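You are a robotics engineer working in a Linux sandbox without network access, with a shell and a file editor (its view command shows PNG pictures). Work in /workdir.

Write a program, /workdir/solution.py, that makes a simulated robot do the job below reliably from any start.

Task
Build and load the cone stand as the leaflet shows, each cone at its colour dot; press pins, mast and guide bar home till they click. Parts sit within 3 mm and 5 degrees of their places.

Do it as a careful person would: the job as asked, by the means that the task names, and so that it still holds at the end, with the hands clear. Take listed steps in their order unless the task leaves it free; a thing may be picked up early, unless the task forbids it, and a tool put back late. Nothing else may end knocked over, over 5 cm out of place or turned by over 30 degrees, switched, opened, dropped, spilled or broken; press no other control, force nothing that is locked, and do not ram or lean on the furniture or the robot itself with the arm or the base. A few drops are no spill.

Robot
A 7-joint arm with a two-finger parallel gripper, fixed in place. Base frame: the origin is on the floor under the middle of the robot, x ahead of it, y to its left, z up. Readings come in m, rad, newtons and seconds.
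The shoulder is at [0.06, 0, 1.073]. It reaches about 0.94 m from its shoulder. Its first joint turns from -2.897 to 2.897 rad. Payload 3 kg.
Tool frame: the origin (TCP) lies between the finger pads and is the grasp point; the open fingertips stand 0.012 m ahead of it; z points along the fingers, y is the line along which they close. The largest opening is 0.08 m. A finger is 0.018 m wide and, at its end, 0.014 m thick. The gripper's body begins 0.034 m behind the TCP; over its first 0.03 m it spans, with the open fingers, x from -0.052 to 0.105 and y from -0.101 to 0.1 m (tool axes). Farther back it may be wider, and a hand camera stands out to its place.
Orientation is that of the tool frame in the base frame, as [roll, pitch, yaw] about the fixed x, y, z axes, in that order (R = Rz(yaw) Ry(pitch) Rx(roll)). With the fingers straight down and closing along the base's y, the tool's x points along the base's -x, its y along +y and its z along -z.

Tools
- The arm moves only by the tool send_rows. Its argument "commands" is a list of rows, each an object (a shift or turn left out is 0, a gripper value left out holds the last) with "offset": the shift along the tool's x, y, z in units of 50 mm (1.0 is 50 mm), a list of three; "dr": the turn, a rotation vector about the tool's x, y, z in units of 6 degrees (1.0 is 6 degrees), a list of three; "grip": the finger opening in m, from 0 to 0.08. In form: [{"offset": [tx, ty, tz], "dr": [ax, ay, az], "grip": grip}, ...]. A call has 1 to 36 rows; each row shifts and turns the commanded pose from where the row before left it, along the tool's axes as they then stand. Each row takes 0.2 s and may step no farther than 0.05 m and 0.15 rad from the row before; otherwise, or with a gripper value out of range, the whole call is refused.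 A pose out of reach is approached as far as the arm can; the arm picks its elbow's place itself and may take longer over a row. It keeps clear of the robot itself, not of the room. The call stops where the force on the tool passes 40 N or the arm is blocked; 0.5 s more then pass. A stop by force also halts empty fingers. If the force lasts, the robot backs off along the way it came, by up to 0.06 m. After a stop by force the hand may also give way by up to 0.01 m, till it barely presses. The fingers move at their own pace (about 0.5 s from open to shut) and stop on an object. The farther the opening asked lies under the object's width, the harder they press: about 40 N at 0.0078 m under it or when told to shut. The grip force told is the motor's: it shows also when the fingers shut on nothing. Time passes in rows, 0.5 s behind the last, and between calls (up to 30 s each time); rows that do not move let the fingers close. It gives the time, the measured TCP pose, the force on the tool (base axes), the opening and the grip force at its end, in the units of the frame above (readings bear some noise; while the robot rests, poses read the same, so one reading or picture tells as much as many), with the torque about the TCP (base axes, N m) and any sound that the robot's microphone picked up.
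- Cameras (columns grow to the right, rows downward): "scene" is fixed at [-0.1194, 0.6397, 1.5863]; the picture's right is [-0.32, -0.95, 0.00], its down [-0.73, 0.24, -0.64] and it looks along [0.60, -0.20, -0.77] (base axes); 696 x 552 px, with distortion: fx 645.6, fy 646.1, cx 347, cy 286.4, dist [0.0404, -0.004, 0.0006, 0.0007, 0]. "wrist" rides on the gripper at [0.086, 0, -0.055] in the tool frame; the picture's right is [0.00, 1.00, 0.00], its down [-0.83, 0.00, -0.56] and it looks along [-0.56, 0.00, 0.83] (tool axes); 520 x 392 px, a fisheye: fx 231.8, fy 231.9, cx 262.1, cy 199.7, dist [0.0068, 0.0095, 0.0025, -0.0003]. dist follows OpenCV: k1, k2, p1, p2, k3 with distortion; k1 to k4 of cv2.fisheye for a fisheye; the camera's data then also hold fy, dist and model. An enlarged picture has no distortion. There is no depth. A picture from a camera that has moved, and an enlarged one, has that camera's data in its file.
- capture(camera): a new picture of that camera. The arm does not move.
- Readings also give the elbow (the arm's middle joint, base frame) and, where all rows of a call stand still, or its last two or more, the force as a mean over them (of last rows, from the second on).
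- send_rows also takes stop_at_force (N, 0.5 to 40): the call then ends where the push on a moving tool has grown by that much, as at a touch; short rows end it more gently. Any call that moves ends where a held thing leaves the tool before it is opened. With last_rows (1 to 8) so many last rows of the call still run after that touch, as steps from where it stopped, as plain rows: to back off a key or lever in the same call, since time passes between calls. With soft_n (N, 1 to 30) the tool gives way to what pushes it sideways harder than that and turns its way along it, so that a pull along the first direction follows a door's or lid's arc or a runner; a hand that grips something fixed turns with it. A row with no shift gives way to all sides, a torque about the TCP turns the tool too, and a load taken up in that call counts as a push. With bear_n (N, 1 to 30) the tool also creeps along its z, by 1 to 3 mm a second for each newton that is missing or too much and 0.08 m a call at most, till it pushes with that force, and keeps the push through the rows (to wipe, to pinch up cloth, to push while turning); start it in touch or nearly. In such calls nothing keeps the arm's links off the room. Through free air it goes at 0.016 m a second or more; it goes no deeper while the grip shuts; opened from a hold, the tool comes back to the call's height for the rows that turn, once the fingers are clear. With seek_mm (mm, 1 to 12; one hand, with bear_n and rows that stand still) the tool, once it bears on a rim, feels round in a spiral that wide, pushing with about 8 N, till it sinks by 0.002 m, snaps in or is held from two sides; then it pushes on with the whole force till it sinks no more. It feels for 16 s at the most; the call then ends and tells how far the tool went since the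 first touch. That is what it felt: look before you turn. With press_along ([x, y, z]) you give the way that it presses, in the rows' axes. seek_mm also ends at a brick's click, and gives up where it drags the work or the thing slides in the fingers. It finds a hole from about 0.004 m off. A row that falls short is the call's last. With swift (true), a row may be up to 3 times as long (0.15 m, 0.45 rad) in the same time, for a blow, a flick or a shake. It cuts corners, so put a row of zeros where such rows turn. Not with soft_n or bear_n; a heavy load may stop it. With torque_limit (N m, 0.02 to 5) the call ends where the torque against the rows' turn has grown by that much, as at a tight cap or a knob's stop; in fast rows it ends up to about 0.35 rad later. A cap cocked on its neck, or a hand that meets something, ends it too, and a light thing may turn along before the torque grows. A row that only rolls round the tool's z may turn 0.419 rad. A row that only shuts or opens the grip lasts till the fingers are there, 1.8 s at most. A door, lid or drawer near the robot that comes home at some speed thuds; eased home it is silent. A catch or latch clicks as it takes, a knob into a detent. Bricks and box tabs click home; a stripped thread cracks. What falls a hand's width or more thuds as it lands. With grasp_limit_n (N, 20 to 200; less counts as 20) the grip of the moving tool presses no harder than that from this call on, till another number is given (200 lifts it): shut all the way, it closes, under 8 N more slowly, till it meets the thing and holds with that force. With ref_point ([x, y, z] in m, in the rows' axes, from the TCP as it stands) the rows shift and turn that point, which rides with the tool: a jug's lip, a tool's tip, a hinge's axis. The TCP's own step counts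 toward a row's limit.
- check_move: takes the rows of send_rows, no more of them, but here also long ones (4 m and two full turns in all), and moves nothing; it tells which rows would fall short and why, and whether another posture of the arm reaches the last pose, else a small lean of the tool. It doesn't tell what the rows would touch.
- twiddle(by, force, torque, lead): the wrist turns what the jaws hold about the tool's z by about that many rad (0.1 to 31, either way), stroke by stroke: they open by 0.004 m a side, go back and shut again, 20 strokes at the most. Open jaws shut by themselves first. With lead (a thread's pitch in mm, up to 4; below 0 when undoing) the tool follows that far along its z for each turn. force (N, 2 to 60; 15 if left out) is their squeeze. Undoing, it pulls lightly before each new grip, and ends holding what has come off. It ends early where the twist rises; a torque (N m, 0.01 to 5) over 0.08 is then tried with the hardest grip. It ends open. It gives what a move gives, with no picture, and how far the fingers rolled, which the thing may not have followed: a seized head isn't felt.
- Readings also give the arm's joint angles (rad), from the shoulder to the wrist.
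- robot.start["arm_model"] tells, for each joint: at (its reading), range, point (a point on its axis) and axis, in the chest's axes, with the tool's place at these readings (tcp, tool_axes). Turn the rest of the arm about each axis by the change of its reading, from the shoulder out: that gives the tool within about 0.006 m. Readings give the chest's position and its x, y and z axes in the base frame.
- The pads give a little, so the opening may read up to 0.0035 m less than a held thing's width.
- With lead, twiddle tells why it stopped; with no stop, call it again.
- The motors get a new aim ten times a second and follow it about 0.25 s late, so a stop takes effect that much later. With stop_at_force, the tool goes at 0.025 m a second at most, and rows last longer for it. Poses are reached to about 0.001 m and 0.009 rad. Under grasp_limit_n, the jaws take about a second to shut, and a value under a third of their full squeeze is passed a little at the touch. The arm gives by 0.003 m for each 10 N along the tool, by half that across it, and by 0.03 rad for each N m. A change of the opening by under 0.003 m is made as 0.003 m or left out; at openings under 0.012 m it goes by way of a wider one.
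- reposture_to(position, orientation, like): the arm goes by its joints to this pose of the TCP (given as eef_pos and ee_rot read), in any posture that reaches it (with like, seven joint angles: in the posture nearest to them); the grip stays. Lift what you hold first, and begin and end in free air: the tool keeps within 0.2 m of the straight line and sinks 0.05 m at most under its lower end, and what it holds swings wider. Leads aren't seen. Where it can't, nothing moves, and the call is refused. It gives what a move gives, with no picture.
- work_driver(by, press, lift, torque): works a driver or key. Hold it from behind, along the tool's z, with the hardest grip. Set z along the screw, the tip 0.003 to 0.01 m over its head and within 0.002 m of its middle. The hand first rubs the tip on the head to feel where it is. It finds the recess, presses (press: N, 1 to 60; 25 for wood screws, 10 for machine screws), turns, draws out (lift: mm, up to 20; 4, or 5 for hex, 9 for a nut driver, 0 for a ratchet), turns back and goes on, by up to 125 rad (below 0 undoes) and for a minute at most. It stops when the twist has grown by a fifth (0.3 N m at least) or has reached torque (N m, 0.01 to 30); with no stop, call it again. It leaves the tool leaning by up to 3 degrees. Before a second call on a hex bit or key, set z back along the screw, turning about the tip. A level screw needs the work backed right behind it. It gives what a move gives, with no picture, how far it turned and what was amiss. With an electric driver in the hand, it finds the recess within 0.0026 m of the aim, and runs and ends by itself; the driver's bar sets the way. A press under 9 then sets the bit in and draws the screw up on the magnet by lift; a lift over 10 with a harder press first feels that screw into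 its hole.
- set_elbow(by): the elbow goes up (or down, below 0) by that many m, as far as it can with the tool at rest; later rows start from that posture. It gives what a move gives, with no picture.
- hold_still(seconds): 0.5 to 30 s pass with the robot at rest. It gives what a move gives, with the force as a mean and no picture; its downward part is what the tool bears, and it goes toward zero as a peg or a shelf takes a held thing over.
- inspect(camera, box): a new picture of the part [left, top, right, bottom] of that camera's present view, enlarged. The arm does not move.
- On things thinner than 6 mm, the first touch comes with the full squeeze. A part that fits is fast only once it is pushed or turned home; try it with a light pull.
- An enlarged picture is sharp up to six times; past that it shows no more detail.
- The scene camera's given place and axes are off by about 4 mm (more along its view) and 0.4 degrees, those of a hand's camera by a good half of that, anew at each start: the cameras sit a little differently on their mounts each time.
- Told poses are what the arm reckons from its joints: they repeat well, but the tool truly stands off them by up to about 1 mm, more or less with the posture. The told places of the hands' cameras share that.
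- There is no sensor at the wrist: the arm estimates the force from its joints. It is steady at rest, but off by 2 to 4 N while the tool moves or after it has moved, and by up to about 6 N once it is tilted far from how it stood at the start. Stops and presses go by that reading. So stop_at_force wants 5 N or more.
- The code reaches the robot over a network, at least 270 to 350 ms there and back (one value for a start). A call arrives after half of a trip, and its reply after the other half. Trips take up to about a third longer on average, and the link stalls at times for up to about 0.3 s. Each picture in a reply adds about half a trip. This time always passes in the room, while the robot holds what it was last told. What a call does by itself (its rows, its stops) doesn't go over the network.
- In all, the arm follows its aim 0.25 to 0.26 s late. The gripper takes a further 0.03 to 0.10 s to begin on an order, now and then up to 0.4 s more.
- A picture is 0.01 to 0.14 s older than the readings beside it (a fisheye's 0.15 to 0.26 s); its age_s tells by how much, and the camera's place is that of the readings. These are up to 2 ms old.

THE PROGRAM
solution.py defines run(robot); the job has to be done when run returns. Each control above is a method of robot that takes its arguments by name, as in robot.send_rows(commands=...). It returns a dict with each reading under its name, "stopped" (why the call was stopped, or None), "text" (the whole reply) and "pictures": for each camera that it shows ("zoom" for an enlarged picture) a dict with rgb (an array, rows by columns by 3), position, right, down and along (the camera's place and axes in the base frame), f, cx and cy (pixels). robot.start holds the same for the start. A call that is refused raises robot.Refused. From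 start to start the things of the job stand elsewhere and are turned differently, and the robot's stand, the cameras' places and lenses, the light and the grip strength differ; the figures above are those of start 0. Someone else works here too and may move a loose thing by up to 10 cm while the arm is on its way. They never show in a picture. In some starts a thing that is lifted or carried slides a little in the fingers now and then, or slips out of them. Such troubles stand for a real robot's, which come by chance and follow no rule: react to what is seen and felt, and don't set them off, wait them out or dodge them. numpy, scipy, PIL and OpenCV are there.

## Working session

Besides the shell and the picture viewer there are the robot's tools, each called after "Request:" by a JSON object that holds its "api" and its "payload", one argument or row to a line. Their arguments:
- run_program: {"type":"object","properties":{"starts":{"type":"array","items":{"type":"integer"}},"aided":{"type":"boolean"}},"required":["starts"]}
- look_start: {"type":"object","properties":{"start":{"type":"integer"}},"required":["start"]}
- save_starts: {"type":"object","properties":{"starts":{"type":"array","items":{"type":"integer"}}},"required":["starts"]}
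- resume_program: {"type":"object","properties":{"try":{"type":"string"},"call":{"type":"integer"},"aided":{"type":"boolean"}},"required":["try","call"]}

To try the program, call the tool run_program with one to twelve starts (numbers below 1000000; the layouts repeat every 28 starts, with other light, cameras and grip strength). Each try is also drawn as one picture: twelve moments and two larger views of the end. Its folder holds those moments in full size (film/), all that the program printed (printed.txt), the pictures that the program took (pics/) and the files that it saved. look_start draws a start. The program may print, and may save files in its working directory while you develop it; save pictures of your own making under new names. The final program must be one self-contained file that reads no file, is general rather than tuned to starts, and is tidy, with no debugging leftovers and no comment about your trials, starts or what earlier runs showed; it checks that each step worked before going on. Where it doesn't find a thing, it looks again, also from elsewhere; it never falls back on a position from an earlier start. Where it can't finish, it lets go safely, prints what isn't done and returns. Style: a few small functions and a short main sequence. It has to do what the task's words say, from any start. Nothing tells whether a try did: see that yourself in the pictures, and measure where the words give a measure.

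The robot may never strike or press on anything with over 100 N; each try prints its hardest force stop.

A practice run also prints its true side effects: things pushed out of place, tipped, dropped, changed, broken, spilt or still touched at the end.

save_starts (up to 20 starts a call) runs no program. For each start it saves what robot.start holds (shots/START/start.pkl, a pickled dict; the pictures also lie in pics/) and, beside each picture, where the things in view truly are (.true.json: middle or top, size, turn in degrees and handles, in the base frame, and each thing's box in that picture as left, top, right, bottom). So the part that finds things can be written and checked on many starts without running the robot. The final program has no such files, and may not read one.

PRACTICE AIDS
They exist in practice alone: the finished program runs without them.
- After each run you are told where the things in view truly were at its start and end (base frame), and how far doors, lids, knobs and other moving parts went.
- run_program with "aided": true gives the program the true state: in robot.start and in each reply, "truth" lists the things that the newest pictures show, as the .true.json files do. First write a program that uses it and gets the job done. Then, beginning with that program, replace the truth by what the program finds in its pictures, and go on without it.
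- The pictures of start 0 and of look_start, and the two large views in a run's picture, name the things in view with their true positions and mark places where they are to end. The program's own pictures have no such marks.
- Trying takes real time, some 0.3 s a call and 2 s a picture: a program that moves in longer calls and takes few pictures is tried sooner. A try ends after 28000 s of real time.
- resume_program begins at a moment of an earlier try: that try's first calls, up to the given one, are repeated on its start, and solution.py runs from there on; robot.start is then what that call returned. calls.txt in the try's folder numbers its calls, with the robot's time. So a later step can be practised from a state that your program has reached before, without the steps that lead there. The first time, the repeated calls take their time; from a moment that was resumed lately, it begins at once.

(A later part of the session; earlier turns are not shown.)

```bash
cd /workdir; ls; wc -l src/*; cat src/10_head.py src/20_shapes.py src/25_kit.py
```

```text
build.sh
old
pics
runs
shots
solution.py
src
start0
w
   82 src/10_head.py
   57 src/20_shapes.py
  145 src/25_kit.py
   63 src/30_camera.py
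  117 src/40_fit.py
  204 src/50_arm.py
   68 src/60_base.py
  201 src/70_survey.py
  159 src/80_plan.py
  153 src/85_bench.py
  400 src/90_job.py
 1649 total
"""Build and load the overlock cone stand: pins, felt pads, holders, cones, mast, guide bar.

Parts are found with the wrist camera by fitting their outlines, measured again in the hand,
set down by feel and checked by sight.  Lengths are in metres and angles in radians.
"""
import itertools
from collections import namedtuple
from contextlib import suppress
from dataclasses import dataclass

import cv2
import numpy as np
from scipy import ndimage
from scipy.optimize import least_squares
from scipy.spatial import cKDTree
from scipy.spatial.transform import Rotation

MM = 0.001
DEG = np.pi / 180
X, Y, Z = np.eye(3)


class Trouble(Exception):
    """A step did not work."""


# ---------------------------------------------------------------- geometry

def unit(v):
    return v / np.maximum(np.linalg.norm(v, axis=-1, keepdims=True), 1e-12)


def turn(vector):
    return cv2.Rodrigues(np.asarray(vector, float))[0]


def angle(a, b):
    return np.arccos(np.clip(unit(a) @ unit(b), -1, 1))


def swing(a, b):
    """The shortest rotation that takes direction a to direction b."""
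    return turn(unit(np.cross(a, b)) * angle(a, b))


def heading(axis):
    """Axes with this z and a level y."""
    return turn(Z * np.arctan2(axis[1], axis[0])) @ turn(Y * angle(axis, Z))


def grid(*ranges):
    return np.array(list(itertools.product(*ranges)), float)


class Pose:
    """A place p and axes R; pose @ pose chains them and pose(points) maps points."""

    def __init__(self, p, R=np.eye(3)):
        self.p, self.R = np.array(p, float), np.array(R, float)

    def __matmul__(self, other):
        return Pose(self(other.p), self.R @ other.R)

    def __call__(self, points):
        return np.asarray(points) @ self.R.T + self.p

    @property
    def inv(self):
        return Pose(-self.p @ self.R, self.R.T)

    @property
    def axis(self):
        return self.R[:, 2]

    def shifted(self, by):
        return Pose(self.p + by, self.R)

    def nudged(self, step):
        """Shifted by step[:3] and turned by step[3:], in its own axes."""
        return self @ Pose(step[:3], turn(step[3:]))


# ---------------------------------------------------------------- shapes

Shape = namedtuple("Shape", "skin bulk at along face_a face_b convex sharp")
ROUND = np.array([(np.cos(a), np.sin(a)) for a in np.arange(48) * 7.5 * DEG])


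def oblong(width, depth, chamfer=0):
    x, y = width / 2, depth / 2
    half = np.array([(x, y - chamfer), (x - chamfer, y), (chamfer - x, y), (-x, y - chamfer)])
    return np.r_[half, -half][::1 if chamfer else 2]


def dotted(start, end, pitch):
    count = max(int(np.ceil(np.linalg.norm(end - start, axis=-1).max() / pitch)), 1)
    return np.linspace(start, end, 2 * count + 1)[1::2]


def solid(section, profile, pose=Pose((0, 0, 0)), pitch=2 * MM):
    """Points on the skin and the edges of a cross-section swept along a profile of (scale, height) in mm.

    The profile runs up the outside.  Its first and last entries only tell how the faces go on.
    """
    rings = np.array([np.c_[section * s, np.full(len(section), z)] for s, z in profile]) * MM
    after = np.roll(rings, -1, 1)
    faces = unit(np.cross(after[:-1] - rings[1:], after[1:] - rings[:-1]))
    found = []

    def add(start, end, a, b, convex):
        found.extend((at, unit(end - start), a, b, convex, a @ b < 0.8) for at in dotted(start, end, pitch))

    for i, j in itertools.product(range(1, len(rings) - 1), range(len(section))):
        below, above = faces[i - 1, j], faces[i, j]
        add(rings[i, j], after[i, j], below, above, (rings[i + 1, j] - rings[i, j]) @ below < 0)
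        if i < len(rings) - 2 and profile[i + 1][1] > profile[i][1]:
            add(rings[i, j], rings[i + 1, j], faces[i, j - 1], above, True)
    loops = dotted(rings, after, pitch).swapaxes(0, 1)
    skin = np.concatenate([dotted(a, b, pitch).reshape(-1, 3) for a, b in zip(loops, loops[1:])])
    skin = skin[np.unique(np.round(2 * skin / pitch), axis=0, return_index=True)[1]]
    at, along, a, b, convex, sharp = map(np.array, zip(*found))
    return Shape(pose(skin), [], pose(at), along @ pose.R.T, a @ pose.R.T, b @ pose.R.T, convex, sharp)


def joined(*solids, bulk=()):
    """One shape of several.  `bulk` lists boxes inside it, as ranges in mm, that hide the edges behind them."""
    return Shape(*map(np.concatenate, zip(*solids)))._replace(bulk=[np.transpose(box) * MM for box in bulk])


def edges_of(shape, chosen):
    return Shape(shape.skin, shape.bulk, *(column[chosen] for column in shape[2:]))


def block(x, y, z, pitch=4):
    """Points on the faces of a box that spans the given ranges in mm."""
    points = grid(*(np.linspace(a, b, int(np.ceil((b - a) / pitch)) + 1) for a, b in (x, y, z)))
    return points[(points == points.min(0)).any(1) | (points == points.max(0)).any(1)] * MM


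# ---------------------------------------------------------------- the kit

# The base's frame has its origin in the middle of its top, x along the row of holes and y toward the mast.
# A part's own frame has its origin under its foot and z along its axis.
BOARD, TABLE, TABLE_EDGE = -22 * MM, -32 * MM, -195 * MM
HOLES = grid([-117, -39, 39, 117], [0], [0]) * MM
DOTS = HOLES - 34.5 * MM * Y
SOCKET = np.array([0, 58, 0]) * MM
RACK = grid([-135, -85, -35, 15], [-101], [-21.5]) * MM
PEGS = grid([235, 327], [39, 129], [-15]) * MM
STAND = np.array([165, 129, -22]) * MM
FIXTURES = np.r_[block((-392, 392), (-152, 172), (-23, -22), 2), block((-156, 156), (-41, 41), (-1, 0), 2),
                 block((-20, 20), (41, 74), (9, 10), 2), block((-152, 32), (-113, -89), (-11, -10), 2),
                 block((152, 178), (116, 142), (1, 2), 2), block((-113, -101), (122, 146), (-5, -4), 2),
                 block((41, 53), (122, 146), (-5, -4), 2),
                 *(peg + block((-4, 4), (-4, 4), (7, 8), 2) for peg in PEGS)]

PIN_SHAPE = solid(ROUND, [(0, 0), (3, 0), (4, 1.5), (4, 82.5), (2.4, 85), (0, 85)])
PIN_ENDS = (solid(ROUND, [(0, 0), (3, 0), (4, 1.5), (4, 4), (4, 5)], pitch=MM),
            solid(ROUND, [(4, 80), (4, 81), (4, 82.5), (2.4, 85), (0, 85)], pitch=MM))
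PAD_SHAPE, SQUASHED_PAD = (solid(ROUND * (1, squash), [(4.5, 1), (5.5, 0), (28, 0), (28, 8), (5.5, 8), (4.5, 7)])
                           for squash in (1, 0.94))
HOLDER_SHAPE = joined(solid(ROUND, [(4.4, 1), (4.4, 0), (18, 0), (18, 6), (12.5, 40), (12.4, 40.5)]),
                      solid(ROUND, [(10.5, 39), (10.5, 40), (4.4, 40), (4.4, 39)]))
CONE_SHAPE = solid(ROUND, [(0, 0), (26.3, 0), (26.3, 6), (27.6, 16.8), (21.3, 91), (12.2, 101.5), (11.5, 110),
                           (8.4, 110), (8.4, 100)])
MAST_SHAPE = solid(oblong(12, 8, 1), [(0, 0), (0.8, 0), (1, 1), (1, 209), (0.8, 210), (0, 210)])
BAR_SHAPE = joined(solid(oblong(12, 9, 1.8), [(0, -130), (1, -130), (1, 130), (0, 130)],
                         Pose(Z * 20.8 * MM, np.c_[Y, Z, X]), 4 * MM),
                   solid(oblong(19.3, 15.4), [(0, 0), (1, 0), (1, 16.2), (0, 16.2)], pitch=MM),
                   *(solid(ROUND[::4], ROUND[np.arange(0, 56, 4) % 48] * 0.9 + (5, 0),
                           Pose(hole + Z * 30.2 * MM, np.c_[Z, X, Y])) for hole in HOLES),
                   bulk=[((-129, 129), (-5, 5), (17.3, 24.3)), ((-9.3, 9.3), (-7.3, 7.3), (0.4, 16))])

# Colours: log red over green, log blue over green and log brightness, each against the board's wood, and tolerances.
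COLOURS = {"table": ((-0.21, 0.08, -0.2), (0.09, 0.12, 0.7)), "green": ((-1.0, -0.3, -1.2), (0.55, 0.3, 0.9)),
           "white": ((-0.11, 0.19, 0.2), (0.08, 0.09, 0.22)), "grey": ((-0.11, 0.25, -0.3), (0.08, 0.08, 0.25)),
           "black": ((-0.03, 0.12, -1.8), (0.22, 0.22, 0.9)),
           "purple": ((0.65, 0.8, -0.85), (0.35, 0.38, 0.8)), "yellow": ((0.12, -0.95, -0.6), (0.2, 0.5, 0.8)),
           "teal": ((-0.87, 0.17, -0.75), (0.42, 0.2, 0.8)), "red": ((1.0, 0.14, -1.1), (0.45, 0.22, 0.8))}


@dataclass(eq=False)
class Kind:
    name: str
    shape: Shape
    length: float  # twice the height of its middle
    width: float
    opening: float  # of the fingers, to take it
    grips: list  # where it can be held, best first: how far over its foot, and from how many degrees round its axis
    seat: float  # how far over the base its foot ends
    entry: float = 70 * MM  # how far over the base its foot first meets what it goes onto or into
    slide: float = 0  # how far it may be left to slide down by itself
    sunk: float = 0  # how much of it is hidden where it stands
    squeezes: tuple = ()  # if it is soft, the openings that may hold it, to be tried in turn
    rolls: tuple = (0,)  # how far it lets the closing fingers rock it, in degrees
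    round: bool = True
    thin: bool = False
    clicks: bool = False
    reversible: bool = False
    colour: str = None
    clear: float = 0.6  # how well its outline fits a close picture
    sure: float = 0.48  # a fit in pictures from farther off that leaves no doubt
    held: Shape = None  # its shape in the fingers, if they squash it

    @property
    def spins(self):
        """The turns round its axis that leave it as it was."""
        count = 24 if self.round else 2
        return [Pose((0, 0, 0), turn(Z * 2 * np.pi * i / count)) for i in range(count)]

    @property
    def long_way(self):
        return np.eye(3)[np.ptp(self.shape.skin, axis=0).argmax()]


ROCKING = (0, 10, -10, 20, -20)
PIN = Kind("pin", PIN_SHAPE, 0.085, 0.008, 0.024, [(0.075, 0), (0.045, 0), (0.012, 0)], -0.015, entry=0, sunk=0.018,
           thin=True, clicks=True, clear=0.7, sure=0.56)
PAD = Kind("felt pad", PAD_SHAPE, 0.008, 0.056, 0.08, [(0.009, 0)], 0, slide=0.045, reversible=True,
           squeezes=(0.052, 0.0515, 0.051, 0.05, 0.049), colour="grey", held=SQUASHED_PAD)
HOLDER = Kind("holder", HOLDER_SHAPE, 0.04, 0.033, 0.057, [(0.028, 0), (0.012, 0)], 0.008, slide=0.035, rolls=ROCKING,
              colour="black")
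CONES = [Kind(colour + " cone", CONE_SHAPE, 0.11, 0.046, 0.07, [(0.083, 0), (0.055, 0)], 0.008, slide=0.003,
              colour=colour) for colour in ("purple", "yellow", "teal", "red")]
MAST = Kind("mast", MAST_SHAPE, 0.21, 0.012, 0.03, grid((0.198, 0.15, 0.11), (0, 90)), -0.016, entry=0.01, sunk=0.036,
            round=False, thin=True, clicks=True, reversible=True, clear=0.48, sure=0.38)
BAR = Kind("guide bar", BAR_SHAPE, 0.0416, 0.015, 0.039, [(0.021, 0), (0.003, 90)], 0.178, entry=0.194, rolls=ROCKING,
           round=False, thin=True, clicks=True, colour="white", clear=0.42, sure=0.5)


@dataclass(eq=False)
class Part:
    kind: Kind
    pose: Pose

    @property
    def middle(self):
        return self.pose(Z * self.kind.length / 2)

    @property
    def upright(self):
        return self.pose.axis[2] > 0.95

    @property
    def planted(self):
        return self.upright and self.kind.sunk > 0

    @property
    def lying(self):
        return abs(self.pose.axis[2]) < 0.7

    @property
    def flipped(self):
        return Part(self.kind, self.pose @ Pose(Z * self.kind.length, turn(X * np.pi)))

    @property
    def ends(self):
        """The part and, if either end may go first, the part turned over."""
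        return [self, self.flipped][:1 + self.kind.reversible]

    @property
    def skin(self):
        return self.pose(self.kind.shape.skin)

    @property
    def along(self):
        return self.pose.R @ self.kind.long_way

    @property
    def core(self):
        """Points on a line through the part, the long way."""
        return self.middle + np.outer(np.linspace(-0.45, 0.45, 31), self.along) * np.ptp(self.skin @ self.along)

    def moved(self, shift, spin):
        """The part shifted, and turned about its middle."""
        return Part(self.kind, Pose(self.middle + shift, turn(spin)) @ Pose(-self.middle) @ self.pose)

    def sits_at(self, target):
        """Only a cone has play to the side, so for the others a miss that way is mostly the camera's."""
        miss = (self.middle - target.middle) * (1 if self.kind in CONES else (0.5, 0.5, 1))
        return self.kind is target.kind and np.linalg.norm(miss) < 2.6 * MM and any(
            angle(end.pose.axis, target.pose.axis) < 4 * DEG for end in self.ends)
```

```bash
cd /workdir; cat src/80_plan.py
```

```text
# ---------------------------------------------------------------- planning

class Relief:
    """The height of all that stands on the table."""
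    CELL, CORNER, SIZE = 2 * MM, np.array([-0.7, -0.5]), np.array([700, 550])

    def __init__(self, base, points):
        self.base, self.top, self.widened = base, np.full(self.SIZE, TABLE, "f4"), {}
        self.add(points)

    def add(self, points):
        points = self.base.inv(points)
        np.maximum.at(self.top, self.index(points), points[:, 2])

    def index(self, points):
        return tuple(np.clip((points[:, :2] - self.CORNER) / self.CELL, 0, self.SIZE - 1).astype(int).T)

    def lift(self, points, margin):
        """How far the points must be raised to be over all that comes within `margin` of them."""
        if margin not in self.widened:
            disc = cv2.getStructuringElement(cv2.MORPH_ELLIPSE, (2 * round(margin / self.CELL) + 1,) * 2)
            self.widened[margin] = cv2.dilate(self.top, disc)
        points = self.base.inv(points)
        return (self.widened[margin][self.index(points)] - points[:, 2]).max()


def hand(opening):
    """Points on the hand, with some room to spare ahead of its body."""
    return np.concatenate([HAND + 2 * MM * Z, *fingers(opening)])


Choice = namedtuple("Choice", "cost pose rise")
NO_CHOICE = Choice(np.inf, None, 0)


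def best_pose(joints, relief, poses, body, give):
    """Of the tool poses, raised by at most `give` where need be, the one with most room and the easiest posture."""
    choices = []
    for pose in (pose for pose in poses if pose.axis[2] < -0.45):
        points = pose(body)
        rise = max(relief.lift(points, 4 * MM) + 2 * MM, 0)
        if rise <= give:
            tight = sum(relief.lift(points, margin * MM) > rise - MM for margin in (6, 8, 10))
            choices.append(Choice(0.4 * tight + rise / (give + MM), pose.shifted(Z * rise), rise))
    if choices:
        reached, q, wrists = joints.solve([choice.pose.shifted(Z * up) for up in (0, 0.1) for choice in choices])
        effort = np.where(reached, joints.effort(q), np.inf).reshape(2, -1).max(0)
        choices = [choice._replace(cost=choice.cost + more) for choice, more, wrist in zip(choices, effort, wrists)
                   if more < np.inf and relief.lift(wrist, 10 * MM) < -10 * MM]
    return min(choices, key=lambda choice: choice.cost, default=NO_CHOICE)


def plan_release(joints, relief, load, seat, slack=0):
    """The tool pose at which to let go of the load, a part in the tool's frame, so that it ends on its seat."""
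    poses = [seat.pose @ spin @ load.pose.inv for spin in load.kind.spins]
    give = 14 * MM if seat.lying else load.kind.slide
    return best_pose(joints, relief, poses, hand(load.kind.opening), give + slack)


def squared(load):
    """A part in the tool's frame as the closing fingers leave it: midway between them and square to them."""
    axis, height = unit(load.pose.axis * (1, 0, 1)), load.pose.inv.p[2]
    squares = [Pose(load.pose(Z * height) * (1, 0, 1), np.c_[np.cross(Y, axis), Y, axis] @ turn(Z * spin * DEG))
               for spin in ([0] if load.kind.round else range(0, 360, 90))]
    return Part(load.kind, max(squares, key=lambda one: np.trace(one.R.T @ load.pose.R)) @ Pose(-Z * height))


Hold = namedtuple("Hold", "cost end tool give")


def holds(part, seat):
    """The ways to hold a part on its way to its seat, those first in which the hand stays straightest."""
    kind, tilts, ways = part.kind, np.arange(-150, 151, 10) * DEG, []
    for end, tilt, roll, (height, side) in itertools.product(part.ends, tilts, kind.rolls, kind.grips):
        first, last = (abs(abs(tilt) - angle(one.pose.axis, Z)) for one in (end, seat))
        if max(first, last) < 63 * DEG:
            cost = (first ** 2 + last ** 2) / (35 * DEG) ** 2 + abs(roll) / 8 + 2 * (height != kind.grips[0][0])
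            tool = Pose(Z * height, turn(Z * side * DEG) @ facing(0, tilt) @ turn(X * roll * DEG))
            fingertip = 12 * MM * np.cos(first) + 9.5 * MM * np.sin(first)
            bite = 1.5 * MM if end.lying and (kind.thin or seat.lying) else 6 * MM
            ways.append(Hold(cost, end, tool, fingertip - bite))
    return sorted(ways, key=lambda hold: hold.cost)


def plan_hold(joints, relief, hold):
    poses = [hold.end.pose @ spin @ hold.tool for spin in hold.end.kind.spins]
    return best_pose(joints, relief, poses, hand(hold.end.kind.opening), hold.give)


def plan_grasp(joints, relief, part, seat):
    """The tool pose at which to take a part so that it can be set on its seat."""
    best = NO_CHOICE
    for hold in holds(part, seat):
        if hold.cost >= best.cost:
            break
        grasp = plan_hold(joints, relief, hold)
        if hold.cost + grasp.cost < best.cost:
            release = plan_release(joints, relief, squared(Part(part.kind, grasp.pose.inv @ hold.end.pose)), seat)
            best = min(best, grasp._replace(cost=hold.cost + grasp.cost + release.cost), key=lambda one: one.cost)
    return best


def plan_push(joints, relief, part, shift):
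    """The tool pose from which shut fingers can push a lying part by a shift.  They may all but brush a wall."""
    way, skin, tips = unit(shift), part.skin, np.concatenate(fingers(0))
    tail = skin[skin @ way < (skin @ way).min() + 3 * MM]
    tail = np.r_[tail[:, :2].mean(0), max(tail[:, 2].min(), skin[:, 2].max() - 35 * MM)]
    body = np.r_[HAND, tips - 3.5 * MM * np.sign(tips) * (1, 1, 0)]
    for aside, (tilt, yaw) in itertools.product(np.array([0, 2, -2, 4, -4, 6, -6, 8, -8]) * MM,
                                                grid((0, 10, -10), range(0, 360, 90)) * DEG):
        R = facing(np.arctan2(way[1], way[0]) + yaw, tilt)
        front = tips[tips[:, 2] > 9 * MM - part.kind.width / 2] @ R.T
        pose = Pose(tail + np.cross(Z, way) * aside - way * ((front @ way).max() + 7 * MM) - Z * front[:, 2].min(), R)
        swept = np.concatenate(body + dotted(0 * shift, shift + way * 7 * MM, 6 * MM)[:, None] @ R)
        choice = best_pose(joints, relief, [pose], np.r_[body, swept], 3 * MM)
        if choice.pose:
            return choice.pose
    return None


def free_spots(relief, part, lying):
    """Places on the board, the roomiest and nearest first, where a part can be put down and taken up again."""
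    kind, lean, axis = part.kind, turn(Y * np.pi / 2 * lying), part.pose.axis
    R = lean @ turn(Z * np.pi / 2 * (lying and kind is BAR))
    if kind is MAST and part.lying:
        R = turn(-Z * np.arctan2(axis[1], axis[0])) @ part.pose.R
    rest = Pose((0, 0, 0), swing(R[:, 2], lean[:, 2]) @ R) @ Pose(-Z * kind.length / 2)
    skin = rest(kind.shape.skin)
    floor = BOARD - skin[:, 2].min()
    places = sorted(grid(np.arange(-0.36, 0.37, 0.03), np.arange(-0.09, 0.14, 0.03), [floor]), key=np.linalg.norm)
    yaws = (0, 180, 270, 225, 315, 90) if lying else (0,) if kind.round else (0, 90, 45, 135)
    spots = [Pose(place, turn(Z * yaw * DEG)) for place, yaw in itertools.product(places, yaws)]
    for margin, tilt in ((30, 50), (12, 50), (12, 70), (12, 120)):
        height = kind.grips[0 if tilt < 90 else -1][0]
        tool = Pose(rest(Z * height) + Z * 14 * MM * lying, lean @ facing(0, tilt * DEG * lying))
        body = np.r_[skin, tool(hand(kind.opening))]
        for spot in list(spots):
            if (np.abs(spot(skin[::20])[:, :2]) < (0.39, 0.15)).all() and relief.lift(relief.base(spot(body)), margin * MM) < MM:
                spots.remove(spot)
                yield Part(kind, relief.base @ spot @ rest)


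def route(joints, relief, start, goal, body, floor):
    """Stops on a way that goes straight up, across over all things and if it can over `floor`, and straight down."""
    hub = Pose(relief.base(-0.06 * Y))
    for floor, by_hub, first, last in itertools.product((floor, TABLE), (0, 1), (0, 1), (0, 1)):
        out, home = ([end, Pose(end.p, facing(yaw_of(end.R)))][:1 + straighten] for end, straighten in ((start, first), (goal, last)))
        detour = [Pose(hub.p, turn(Z * (joints.bearing(hub) - joints.bearing(end))) @ end.R) for end in (out[-1], home[-1])]
        marks = out + detour * by_hub + home[::-1]
        level = [Pose(pose.p * (1, 1, 0), pose.R) for pose in marks]
        bodies = [pose(body) for a, b in zip(level, level[1:]) for pose in [a, *joints.line(a, b, 0.01)]]
        height = max(*(relief.lift(points, 14 * MM) + 12 * MM for points in bodies),
                     hub.p[2] + floor - min(points[:, 2].min() for points in bodies))
        stops = [*(pose.shifted(Z * max(height - pose.p[2], 0)) for pose in marks), goal]
        if joints.allow([pose for a, b in zip(stops, stops[1:]) for pose in joints.line(a, b)]):
            return stops
    raise Trouble("the arm has no clear way there")
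```

```bash
cd /workdir; cat src/85_bench.py src/90_job.py
```

```text
# ---------------------------------------------------------------- keeping track of the table

# Places over the base from which the whole board is seen: x and y in mm, and the hand's yaw and tilt in degrees.
STATIONS = [(-150, 20, 15, 0), (-280, -90, 65, 0), (-90, -100, 90, 10), (100, -110, 90, 20), (290, -90, 115, 0),
            (150, 20, 200, 0)]
PERCH = Pose((0, -0.13, 0.3), facing(90 * DEG))
COUNTS = {PIN: 4, PAD: 4, HOLDER: 4, **dict.fromkeys(CONES, 1), MAST: 1, BAR: 1}
HOMES = {PIN: RACK, PAD: PEGS, MAST: [STAND]}


class Bench:
    """Knows where the base, the loose and the fitted parts and the furniture are, and steers the arm among them."""

    def __init__(self, robot):
        self.arm, self.loose, self.furniture = Arm(robot), [], np.zeros((0, 3))
        self.base = self.stations = self.posts = self.first_sight = None
        self.leaflet, self.fitted = [], {}  # all jobs in order, each a kind of part and its post, and the parts fitted
        self.load = self.origin = None  # what the fingers hold, in the tool's frame, and the pose where they took it
        self.suspects = []  # where the part in work may be if something goes wrong

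    @property
    def jobs(self):
        return [job for job in self.leaflet if job not in self.fitted]

    @property
    def parts(self):
        return [*self.loose, *self.fitted.values()]

    def relief(self, planned=(), without=()):
        parts = [*planned, *(part for part in self.parts if part not in without)]
        return Relief(self.base, np.concatenate([self.base(FIXTURES), self.furniture, *(part.skin for part in parts)]))

    def target(self, kind, post):
        """A part as it is to end on a post: one of the holes or the socket.  A cone does not lean with its pin."""
        post = self.posts[post]
        return Part(kind, Pose(post.p, self.base.R if kind in CONES else post.R) @ Pose(Z * kind.seat))

    def missing(self, kind):
        return COUNTS[kind] - sum(part.kind is kind for part in self.parts)

    def possible(self, part):
        """Whether a part can be there: neither beyond the table's edge nor in the leaflet or the basket."""
        buried = Relief(self.base, self.furniture).lift(part.skin, 0)
        return self.base.inv(part.middle)[1] > TABLE_EDGE and buried < 12 * MM

    def travel(self, goal, **options):
        """Loads are carried low; the empty hand stays over the height of any loose part.  Felt can seem lost and not be."""
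        arm = self.arm
        body, floor = (np.r_[hand(arm.opening), self.load.skin], TABLE) if self.load else (hand(0.08), 0.1)
        if arm.askew and not self.load and arm.go(*route(arm.joints, self.relief(), arm.pose, self.base @ PERCH, body, floor)):
            arm.straighten()
        for _ in range(4):
            if arm.go(*route(arm.joints, self.relief(), arm.pose, goal, body, floor), **options):
                return
            if not (self.load and "left the tool" in str(arm.reading["stopped"]) and arm.holds(self.load.kind)):
                break
        raise Trouble("the arm was stopped on its way")

    def side_looks(self, part, pose):
        """Close pictures of a part from beside a tool pose.  They add what one line of sight does not tell."""
        sides = [pose @ Pose(Y * side) for side in (-0.07, 0.07)]
        station = best_pose(self.arm.joints, self.relief([part]), sides, hand(0.08) + 15 * MM * Z, 0.1).pose
        if station is None:
            return []
        self.travel(station)
        return self.arm.looks(part)

    def tour(self):
        for station in self.stations:
            self.travel(station, grip=0.08)
            yield

    def measure(self, guess):
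        """Measure the base and the camera's mount from several sides; the wide pictures, or None if it is not there."""
        self.base, sightings, views = guess, [], []
        self.stations = [guess @ Pose(np.array([x, y, 250]) * MM, facing(yaw * DEG, tilt * DEG))
                         for x, y, yaw, tilt in STATIONS]
        for _ in self.tour():
            views.append(self.arm.look())
            close = self.arm.look(guess(grid((-0.14, 0.14), (-0.05, 0.02), [0])))
            sightings += [(close, found[1]) for found in [find_marks(close, guess.p[2])] if found]
        if len(sightings) < 3:
            return None
        self.base, self.arm.mount, error = measure_base(guess, sightings)
        note("base", self.base.p * 1e3, len(sightings), error * 1e3)
        for view in views:
            view.pose = view.told.nudged(self.arm.mount)
        return views if error < 1.5 * MM else None

    def take_stock(self):
        """Find the base, the furniture and the parts, and list the jobs."""
        views = next(filter(None, map(self.measure, base_guesses(self.arm))), None)
        if not views:
            raise Trouble("the base is not to be found")
        keep("survey", views, self.base)
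        volume, ground = Volume(self.base, views), self.relief()
        self.furniture, self.first_sight = volume.furniture(), volume.tints
        self.posts = [self.base @ Pose(place) for place in (*HOLES, SOCKET)]
        self.leaflet = [(kind, post) for kinds in ([PIN] * 4, [PAD] * 4, [HOLDER] * 4, volume.cones_by_dots())
                        for post, kind in enumerate(kinds)] + [(MAST, 4), (BAR, 4)]
        for kind, count in COUNTS.items():
            homes = [Part(kind, self.base @ Pose(home)) for home in HOMES.get(kind, [])]
            guesses = volume.guesses(kind, count + 1) if kind.colour else []
            self.loose += list(filter(self.possible, find(homes, guesses, views, ground)))[:count]
        note("stock", *map(tell, self.loose))
        if any(map(self.missing, COUNTS)):
            self.search()

    def strike_off(self, views):
        """Forget the parts that are in doubt or that wide pictures no longer show where they were, and return them."""
        def quality(part):
            return refit(part, views, (1.5, 1), (1, 1), 0.4 * MM)[1]

        gone = [part for part in self.loose if part not in self.suspects and not convincing(part, quality(part))]
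        self.loose = [part for part in self.loose if part not in self.suspects + gone]
        topmost = {post: (kind, post) for kind, post in self.fitted}.values()
        pulled = [job for job in topmost if job[0].sunk and quality(self.fitted[job]) < 0.09]
        return self.suspects + gone + [self.fitted.pop(job) for job in pulled]

    def search(self):
        """Look over the table again, and then closely at each place where a missing part may be."""
        views = [self.arm.look() for _ in self.tour()]
        keep("survey", views, self.base, self.loose, list(self.fitted.values()), self.suspects)
        guesses = self.strike_off(views)
        for view, part in itertools.product(views, self.parts):
            view.hide(part.skin)
        volume = Volume(self.base, views, self.first_sight)
        for kind in filter(self.missing, COUNTS):
            count = self.missing(kind) + 2
            more = volume.rods(kind, count) if kind.thin else volume.guesses(kind, count, (0, BOARD, TABLE))
            guesses += filter(self.possible, more)
        close = zip(*[[self.arm.look(guess.skin) for guess in guesses] for _ in self.tour()])
        close = list(close)
        keep("close", guesses, close)
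        found = [(*recognise(guess, views, guess.kind.sure), views) for guess, views in zip(guesses, close)]
        found = [(self.trust(part, quality, volume), end_for_end(part, views)) for part, quality, views in found]
        note("found", *[f"\n      {tell(guess)} -> {tell(part)} {quality:.2f}" for guess, (quality, part) in zip(guesses, found)])
        for trust, part in sorted(found, key=lambda one: -one[0]):
            known = any(same_place(part, other) for other in self.parts)
            if trust > 0.3 * part.kind.clear and self.missing(part.kind) and self.possible(part) and not known:
                self.loose.append(levelled(part, self.base))

    def trust(self, part, quality, volume):
        """Any straight edge can pass for a thin part: the bar has to fit well, a fallen rod to be new and rest on something."""
        if part.kind is BAR:
            return quality - 0.22
        if not part.kind.thin or abs(part.pose.axis[2]) > 0.995:
            return quality
        buried = Relief(self.base, self.base(FIXTURES)).lift(part.middle[None], 0) > 2 * MM
        resting = not buried and self.relief().lift(part.core, 0) > -part.kind.width - MM
        return 1.2 * quality * volume.newness(part) * resting


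# ---------------------------------------------------------------- handling one part

TOUCH = 8  # newtons


def pinch(arm, kind):
    """Shut the fingers on a part; the tool's pose.  Felt would pinch its peg, so it is held lightly and lifted at once."""
    down, tool, up = arm.pose, arm.measured, arm.pose.shifted(Z * 17 * MM)
    for opening in kind.squeezes:
        if not arm.follow([arm.pose, arm.pose, up, up], grip=opening, grasp_limit_n=20):
            arm.go(up, grip=opening)
        if arm.holds(kind):
            return tool
        note("  EMPTY", arm.opening)
        arm.grip(kind.opening)
        arm.ease(down, stop_at_force=TOUCH)
    if not kind.squeezes:
        arm.grip(0)
    if not arm.holds(kind):
        raise Trouble("the fingers shut on nothing")
    return arm.measured


def sight(bench, part, above):
    """The part as close pictures show it: from over it and, where that leaves doubt, from the side too."""
    arm, kind = bench.arm, part.kind
    bench.travel(above, grip=kind.opening)
    views = arm.looks(part)
    seen, quality = refit(part, views, (3, 0.7), (1.5, 2), tries=6)
    if kind is BAR or quality < 0.8 * kind.clear:
        note("doubt", f"q {quality:.2f}")
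        views += bench.side_looks(part, above)
        bench.travel(above)
        guesses = [part, recognise(seen, views, kind.sure)[0] if kind is BAR else seen]
        seen, quality = fittest(refit(guess, views, (4, 4), (2, 2), tries=6) for guess in guesses)
    note("pick", f"q {quality:.2f}", bench.base.inv.R @ (seen.middle - part.middle) * 1e3, angle(seen.pose.axis, part.pose.axis) / DEG)
    keep("pick", views, part, seen)
    if quality < 0.2:
        raise Trouble("it is no longer where it was")
    return seen if part.upright else end_for_end(seen, views)


def pick(bench, part, grasp):
    """Look again at a part and take it; False if it is too far from where it was thought to be for this grasp."""
    arm, kind = bench.arm, part.kind
    note("PICK", tell(part), f"cost {grasp.cost:.2f} rise {grasp.rise * 1e3:.0f}", round(yaw_of((bench.base.inv @ grasp.pose).R) / DEG), round(angle(grasp.pose.axis, -Z) / DEG))
    rise = part.skin[:, 2].max() + 20 * MM - grasp.pose(np.concatenate(fingers(kind.opening)))[:, 2].min()
    seen = sight(bench, part, grasp.pose.shifted(Z * rise))
    if np.linalg.norm(seen.core - part.core, axis=1).max() > 6 * MM:
        note("REPLAN", tell(seen))
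        part.pose = seen.pose
        return False
    goal = (grasp.pose.shifted(seen.middle - part.middle) if kind.round and part.upright
            else seen.pose @ part.pose.inv @ grasp.pose) @ Pose(-arm.centre)
    arm.go(Pose((*goal.p[:2], arm.pose.p[2]), goal.R))
    arm.go(goal.shifted(-Z * 3 * MM * (kind.thin and grasp.rise > 8 * MM)), stop_at_force=TOUCH)
    if arm.measured.p[2] > goal.p[2] + 2.5 * MM:
        raise Trouble("the fingers met something")
    tool = pinch(arm, kind)
    note("grip", arm.opening, arm.reading["gripper_force"], (tool.p - goal.p) * 1e3)
    end = min(seen.ends, key=lambda one: np.linalg.norm(one.pose(Z * kind.grips[0][0]) - tool.p))
    bench.loose.remove(part)
    bench.load, bench.origin = Part(kind, squared(Part(kind, tool.inv @ end.pose)).pose.shifted(arm.centre)), tool
    return True


def in_hand(arm, load):
    """The load as pictures show it in the fingers, where it may have slid or turned."""
    kind, sway, pivot = load.kind, 6 if load.kind.round else 2.5, Pose(load.pose(Z * load.pose.inv.p[2]))
    if not arm.holds(kind):
        raise Trouble("it has slipped from the fingers")

    def near(pose, views, sway, tries):
        """Neither the size of squashed felt nor the look along the guide bar tells how far off they are."""
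        blind = kind is PAD or kind is BAR and abs(load.pose.R[1, 0]) < 0.5
        frame = arm.pose @ Pose(pivot.p, turn(Y * np.arctan(load.pose.axis[0] / load.pose.axis[2]) * blind))
        turns = (1.5, sway, 0) if kind.round else (0.3, sway, 0.5)
        return fit(kind.held or kind.shape, pose, views, frame, (0.1 if blind else 1.5, 0.5, 3), turns, tries=tries)

    def closely(pose):
        """A turn about the grip is hard to see, so it is only believed if it fits clearly better than a slide."""
        views, grip = arm.looks(Part(kind, pose)), load.pose.inv(pivot.p)
        keep("hand", views, Part(kind, arm.pose @ load.pose), Part(kind, pose))
        slid = near(Pose(pose(grip), arm.pose.R @ load.pose.R) @ Pose(-grip), views, 0.4, 8)
        turned = near(pose, views, sway, 8)
        return turned if turned[1] > slid[1] + 0.05 else slid

    pose, quality = closely(arm.pose @ load.pose)
    q0 = quality
    if quality < 0.8 * kind.clear:
        steps, tilts = np.arange(-10, 11, 5) * MM, np.arange(-60, 61, 2 * sway) * DEG
        slips = [arm.pose @ pivot.nudged(slip) @ pivot.inv @ load.pose
                 for slip in np.r_[grid(steps, [0], steps, [0], [0], [0]), grid([0], [0], steps[1:], [0], tilts, [0])]]
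        wide = [arm.look(np.concatenate([slip(kind.shape.at[::20]) for slip in slips]))]
        pose, quality = fittest([(pose, quality), closely(fittest(near(slip, wide, sway, 0) for slip in slips)[0])])
    new = Part(kind, arm.pose.inv @ pose)
    note("hand", f"q {q0:.2f} {quality:.2f}", (new.pose(Z * load.pose.inv.p[2]) - load.pose(Z * load.pose.inv.p[2])) * 1e3, (new.pose.p - load.pose.p) * 1e3, Rotation.from_matrix(new.pose.R @ load.pose.R.T).as_rotvec() / DEG, arm.opening, arm.reading["gripper_force"])
    if quality < 0.2:
        raise Trouble("it is not to be seen in the fingers")
    if kind is PIN and quality > 0.8 * kind.clear:
        arm.centre = new.pose(Z * new.pose.inv.p[2]) * Y
    return new


def hover(bench, seat, height):
    """Carry the load to some height over its seat and see how it sits in the fingers; the plan to release it."""
    for _ in range(3):
        planned, release = bench.load, plan_release(bench.arm.joints, bench.relief(), bench.load, seat, 6 * MM)
        if release.pose is None:
            raise Trouble("there is no room to set it down")
        bench.travel(release.pose.shifted(seat.pose.axis * height * seat.upright + Z * (20 * MM - release.rise * bool(height))))
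        bench.load = in_hand(bench.arm, planned)
        if angle(planned.pose.axis, bench.load.pose.axis) < 6 * DEG:
            return release
    raise Trouble("it keeps turning in the fingers")


def aligned(tool, load, target):
    """The tool pose, turned as little as can be, that brings the load to the target."""
    now = tool @ load.pose
    R = swing(now.axis, target.pose.axis) @ now.R
    if not load.kind.round:
        R = max((target.pose.R @ spin.R for spin in load.kind.spins), key=lambda other: np.trace(other.T @ R))
    return Pose(target.pose.p, R) @ load.pose.inv


def held_well(load):
    """Whether the fingers close on a part's axis, rather than holding it by their very tips."""
    return np.linalg.norm(load.pose.inv.p[:2]) < 6 * MM


def insert(bench, target):
    """Line the load up over the target by sight and lower it with a light touch; the tool's pose once it is in."""
    arm, kind, up = bench.arm, target.kind, target.pose.axis
    entry = kind.entry - kind.seat
    for reach in (3, 5, 7):
        rise = hover(bench, target, entry).rise
        seated, arm.clicked = aligned(arm.pose, bench.load, target), False
        arm.settle(seated.shifted(up * (entry + 8 * MM)))
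        arm.ease(seated.shifted(up * (rise or -2 * MM)), stop_at_force=TOUCH)
        if kind is not PAD and abs(arm.measured.p[2] - seated.p[2] - entry) < 3 * MM:
            arm.feel(-up, reach)
            note("seek", arm.reading["stopped"])
        note("down", f"{(arm.measured.p[2] - seated.p[2]) * 1e3:.1f} of {rise * 1e3:.1f}", (bench.base.inv.R @ (arm.measured(bench.load.pose.p) - target.pose.p))[:2] * 1e3, arm.reading["ft_force"], arm.clicked, round(yaw_of((bench.base.inv @ seated).R) / DEG), round(angle(seated.axis, -Z) / DEG))
        if arm.measured.p[2] - seated.p[2] < kind.slide + (12 if held_well(bench.load) else 7) * MM:
            return Pose(arm.measured.p, seated.R)
    raise Trouble("it does not go in")


def press(arm, seated):
    """Push down harder and harder, making up for how the arm bends, till it clicks."""
    for _ in range(9):
        straight = Pose((*seated.p[:2], arm.measured.p[2]), seated.R)
        gave = arm.go((straight @ arm.measured.inv @ arm.pose).shifted(-Z * 3 * MM))
        note("press", (arm.measured.p - seated.p) * 1e3, arm.reading["ft_force"], arm.clicked)
        if arm.clicked or not gave:
            break
    arm.go(Pose((*seated.p[:2], arm.measured.p[2]), seated.R))


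def let_go(bench):
    """Open the fingers and lift them clear; from under the guide bar they are drawn back first."""
    arm, kind = bench.arm, bench.load.kind
    arm.grip(max(kind.opening, arm.opening + 0.01))
    bench.load = None
    back = arm.pose.shifted(-arm.pose.axis * 0.03 * (kind is BAR))
    arm.go(back, Pose((*back.p[:2], arm.pose.p[2] + 0.06), back.R))


def check(bench, target):
    """See where the part that was just let go at the target has come to rest."""
    views = [bench.arm.look(target.skin)]
    if target.kind is MAST and target.planted:
        views += bench.side_looks(target, bench.arm.pose)
    seen, quality = refit(target, views, (0.3 if target.planted else 2, 1), (2, 2), tries=6)
    note("check", f"q {quality:.2f}", bench.base.inv.R @ (seen.pose.p - target.pose.p) * 1e3, bench.base.inv.R @ seen.pose.axis / DEG)
    keep("check", views, target, seen)
    if quality < 0.2:
        raise Trouble("it is not where it was put")
    if target.planted and not bench.arm.clicked:
        seen = end_for_end(seen, views)
    bench.loose.append(seen)
    bench.suspects = [seen]
    return seen


def fit_part(bench, part, grasp, target):
    """Take a part to its target.  One that is held by the very fingertips is left to be pressed with a new grip."""
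    bench.suspects = [part, target]
    if not pick(bench, part, grasp):
        return
    seated = insert(bench, target)
    if part.kind.clicks and held_well(bench.load):
        press(bench.arm, seated)
    let_go(bench)
    if not check(bench, target).sits_at(target) and (bench.arm.clicked or not part.kind.clicks):
        raise Trouble("it does not sit right")


def move_part(bench, part, grasp, spot):
    """Take a part to a free spot and lower it till it touches."""
    arm = bench.arm
    bench.suspects = [part, spot]
    if not pick(bench, part, grasp):
        return
    rise = hover(bench, spot, 0).rise
    down = aligned(arm.pose, bench.load, spot).shifted(Z * max(rise - 4 * MM, -2 * MM))
    arm.go(down.shifted(Z * 20 * MM))
    arm.go(down, stop_at_force=TOUCH)
    arm.go(arm.measured)
    let_go(bench)
    check(bench, spot)
    bench.loose[-1] = levelled(bench.loose[-1], bench.base)


def put_back(bench):
    """If the fingers still hold something, lower it where it was taken and let go."""
    arm = bench.arm
    if bench.load and arm.holds(bench.load.kind):
        with suppress(Trouble):
            bench.travel(bench.origin.shifted(Z * 35 * MM))
        arm.go(Pose((*arm.pose.p[:2], bench.origin.p[2]), arm.pose.R), stop_at_force=TOUCH)
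        let_go(bench)
    bench.load = None


# ---------------------------------------------------------------- making room

def easy(part):
    """The most that a plan for a part should cost."""
    return 2.5 if part.upright else 10


def due(bench, kind):
    """The targets of the jobs up to the first one for a kind of part."""
    return [bench.target(*job) for job in bench.jobs[:[kind for kind, _ in bench.jobs].index(kind) + 1]]


def onward(bench, part, place):
    """The grasp that would take a loose part from some place to its target, once that is due."""
    *earlier, target = due(bench, part.kind)
    return plan_grasp(bench.arm.joints, bench.relief([*earlier, place], without=[part]), place, target)


def within_reach(bench, part, without):
    """A tool pose that would lift a part from where it is if some others were gone."""
    relief = bench.relief([part], without)
    return next(filter(None, (plan_hold(bench.arm.joints, relief, hold).pose for hold in holds(part, part))), None)


def set_aside(bench, part, keep_clear=()):
    """Move a part to a free spot from which it can go on easily, standing if that can be done, or else into the open."""
    relief, room, stopgaps = bench.relief(), bench.relief(due(bench, part.kind)[:-1], without=[part]), []
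    for points in keep_clear:
        room.add(points)
    can_lie = not part.upright if part.kind is BAR else part.kind is not PAD
    for lying in itertools.compress((False, True), (not part.kind.sunk, can_lie)):
        spots = free_spots(room, part, lying)
        for count in (15, 15, 30, 30) if lying else (5, 10):
            plans = [(plan_grasp(bench.arm.joints, relief, part, spot), spot) for spot in itertools.islice(spots, count)]
            plans = [(onward(bench, part, spot).cost, grasp, spot) for grasp, spot in plans if grasp.pose]
            stopgaps += plans
            for cost, grasp, spot in sorted(plans, key=lambda plan: np.round(plan[0] + plan[1].cost / 2)):
                if cost < easy(spot):
                    move_part(bench, part, grasp, spot)
                    return True
    if stopgaps and not part.upright and not same_place(part, stopgaps[0][2]):
        move_part(bench, part, *stopgaps[0][1:])
        return True
    return False


def push(bench, part, start, end):
    """Push a part along with shut fingers, and see where it went."""
    arm, shift = bench.arm, end.p - start.p
    bench.suspects = [part, Part(part.kind, part.pose.shifted(shift))]
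    note("PUSH", tell(part), bench.base.inv.R @ shift * 1e3, (bench.base.inv @ start).p * 1e3, round(yaw_of((bench.base.inv @ start).R) / DEG), round(angle(start.axis, -Z) / DEG))
    bench.travel(start.shifted(Z * 0.04), grip=0)
    arm.look(part.skin)
    arm.settle(start.shifted(Z * 0.04))
    if arm.go(start, stop_at_force=TOUCH):
        arm.go(start.shifted(shift + unit(shift) * 7 * MM), stop_at_force=TOUCH)
    note("pushed", (bench.base.inv @ arm.measured).p * 1e3, arm.reading["stopped"])
    arm.go(arm.pose.shifted(Z * 0.03 - unit(shift) * 4 * MM))
    bench.search()


def plan_shove(bench, part, without):
    """The tool poses that push a part from a wall or a post and then take it.  What may roll is pushed lengthwise."""
    relief, along, flat = bench.relief(without=[part, *without]), unit((part.core[-1] - part.core[0]) * (1, 1, 0)), part.kind in (PAD, HOLDER)
    if part.lying or part.kind is BAR:
        ways = [sign * way for way in (bench.base.R[:, 0], along) if abs(way @ along) > 0.75 for sign in (1, -1)]
    else:
        ways = [bench.base.R @ turn(Z * bearing * DEG) @ X for bearing in range(0, 360 * flat, 45)]
    inner = part.core[3:-3] if part.kind.thin else 0.85 * part.skin[::10] + 0.15 * part.middle
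    for distance, way in itertools.product(np.arange(0.04, 0.3, 0.02), ways):
        moved = Part(part.kind, part.pose.shifted(way * distance))
        clear = relief.lift(np.concatenate(dotted(inner, inner + way * distance, 3 * MM)), 0) < 0
        level = abs(relief.lift(moved.middle[None], 0) - relief.lift(part.middle[None], 0)) < 2 * MM
        start = clear and level and plan_push(bench.arm.joints, relief, part, way * distance)
        grasp = start and within_reach(bench, moved, [part, *without])
        if grasp:
            return [start, start.shifted(way * distance), grasp]
    return []


def dig_out(bench, part):
    """Push a part to where it can be taken, or set aside the nearest loose part that keeps the hand from it."""
    poses, gone = plan_shove(bench, part, []), []
    if poses:
        push(bench, part, *poses[:2])
        return True
    for other in sorted(bench.loose, key=lambda other: np.linalg.norm(other.middle - part.middle))[1:13]:
        grasp = within_reach(bench, part, [*gone, other])
        poses = [grasp] * 2 if grasp else plan_shove(bench, part, [*gone, other])
        if not poses:
            gone.append(other)
        elif set_aside(bench, other, [pose(hand(part.kind.opening)) for pose in poses + bench.arm.joints.line(*poses[:2])]):
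            return True
    return False


def make_way(bench, parts):
    """Help on one of some parts that cannot go straight to their targets; False if there is no way to."""
    stuck = [part for part in parts if not within_reach(bench, part, [])]
    return any(set_aside(bench, part) for part in parts if part not in stuck) or any(dig_out(bench, part) for part in stuck)


# ---------------------------------------------------------------- the job

def book(bench, jobs):
    """Strike off a job whose part sits at its place and, where it has to, has clicked.  Note how pins and mast lean."""
    for part, (kind, post) in itertools.product(bench.loose, jobs):
        if part.sits_at(bench.target(kind, post)) and (bench.arm.clicked or not kind.clicks):
            bench.loose.remove(part)
            bench.fitted[kind, post], bench.arm.clicked = part, False
            if kind.sunk:
                foot, pose = bench.posts[post].p, max(part.ends, key=lambda end: end.pose.axis[2]).pose
                bench.posts[post] = Pose(foot, swing(pose.axis, pose(Z * kind.length) - foot) @ pose.R)
            return True
    return False


def install(bench, jobs):
    """Work on the handiest of some jobs.  A part that has fallen on the base would be in the way, so it goes first."""
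    targets, relief = [bench.target(*job) for job in jobs], bench.relief()
    parts = [part for part in bench.loose if part.kind in dict(jobs)]
    parts = [part for part in parts if (np.abs(bench.base.inv(part.core)[:, :2]) < (0.15, 0.03)).all(1).any()] or parts
    plans = [(part, plan_grasp(bench.arm.joints, relief, part, target), target) for part in parts
             for target in [min((one for one in targets if one.kind is part.kind), key=lambda one: not same_place(part, one))]]
    part, grasp, target = min(plans, key=lambda plan: plan[1].cost, default=(None, NO_CHOICE, None))
    if grasp.cost < 10 or not make_way(bench, parts):
        if grasp.pose is None:
            bench.suspects = parts
            raise Trouble("it is not in sight and within reach")
        fit_part(bench, part, grasp, target)


def advance(bench):
    """Take one step; True if a job is done.  The cones and the mast would shut the guide bar in, so it is freed first."""
    jobs = [job for job in bench.jobs if job[0].shape is bench.jobs[0][0].shape]
    if book(bench, jobs):
        return True
    bars = [part for part in bench.loose if part.kind is BAR and len(jobs) == 4 and jobs[0][0] in CONES]
    if not make_way(bench, [bar for bar in bars if onward(bench, bar, bar).cost > easy(bar)]):
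        install(bench, jobs)
    return False


def do_next_job(bench):
    """Keep at it till one more part is fitted.  After any trouble the hand is emptied and the table searched."""
    troubles, upset = [], False
    for _ in range(25):
        try:
            if upset:
                put_back(bench)
                bench.search()
            upset = False
            if advance(bench):
                return
        except (Trouble, bench.arm.robot.Refused) as trouble:
            note("TROUBLE", trouble)
            troubles, upset = [*troubles, str(trouble)], True
            if len(troubles) > 9 or troubles.count(str(trouble)) > 4:
                break
    raise Trouble(f"{bench.jobs[0][0].name}: " + "; ".join(dict.fromkeys(troubles or ["it does not go home"])))


def run(robot):
    bench = Bench(robot)
    try:
        bench.take_stock()
        while bench.jobs:
            do_next_job(bench)
        bench.travel(bench.base @ PERCH)
        print("The stand is built and loaded.")
    except Exception as trouble:
        note("END", traceback.format_exc())
        put_back(bench)
        print(f"Stopped ({trouble}). Not fitted:", ", ".join(kind.name for kind, _ in bench.jobs) or "see above")
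```

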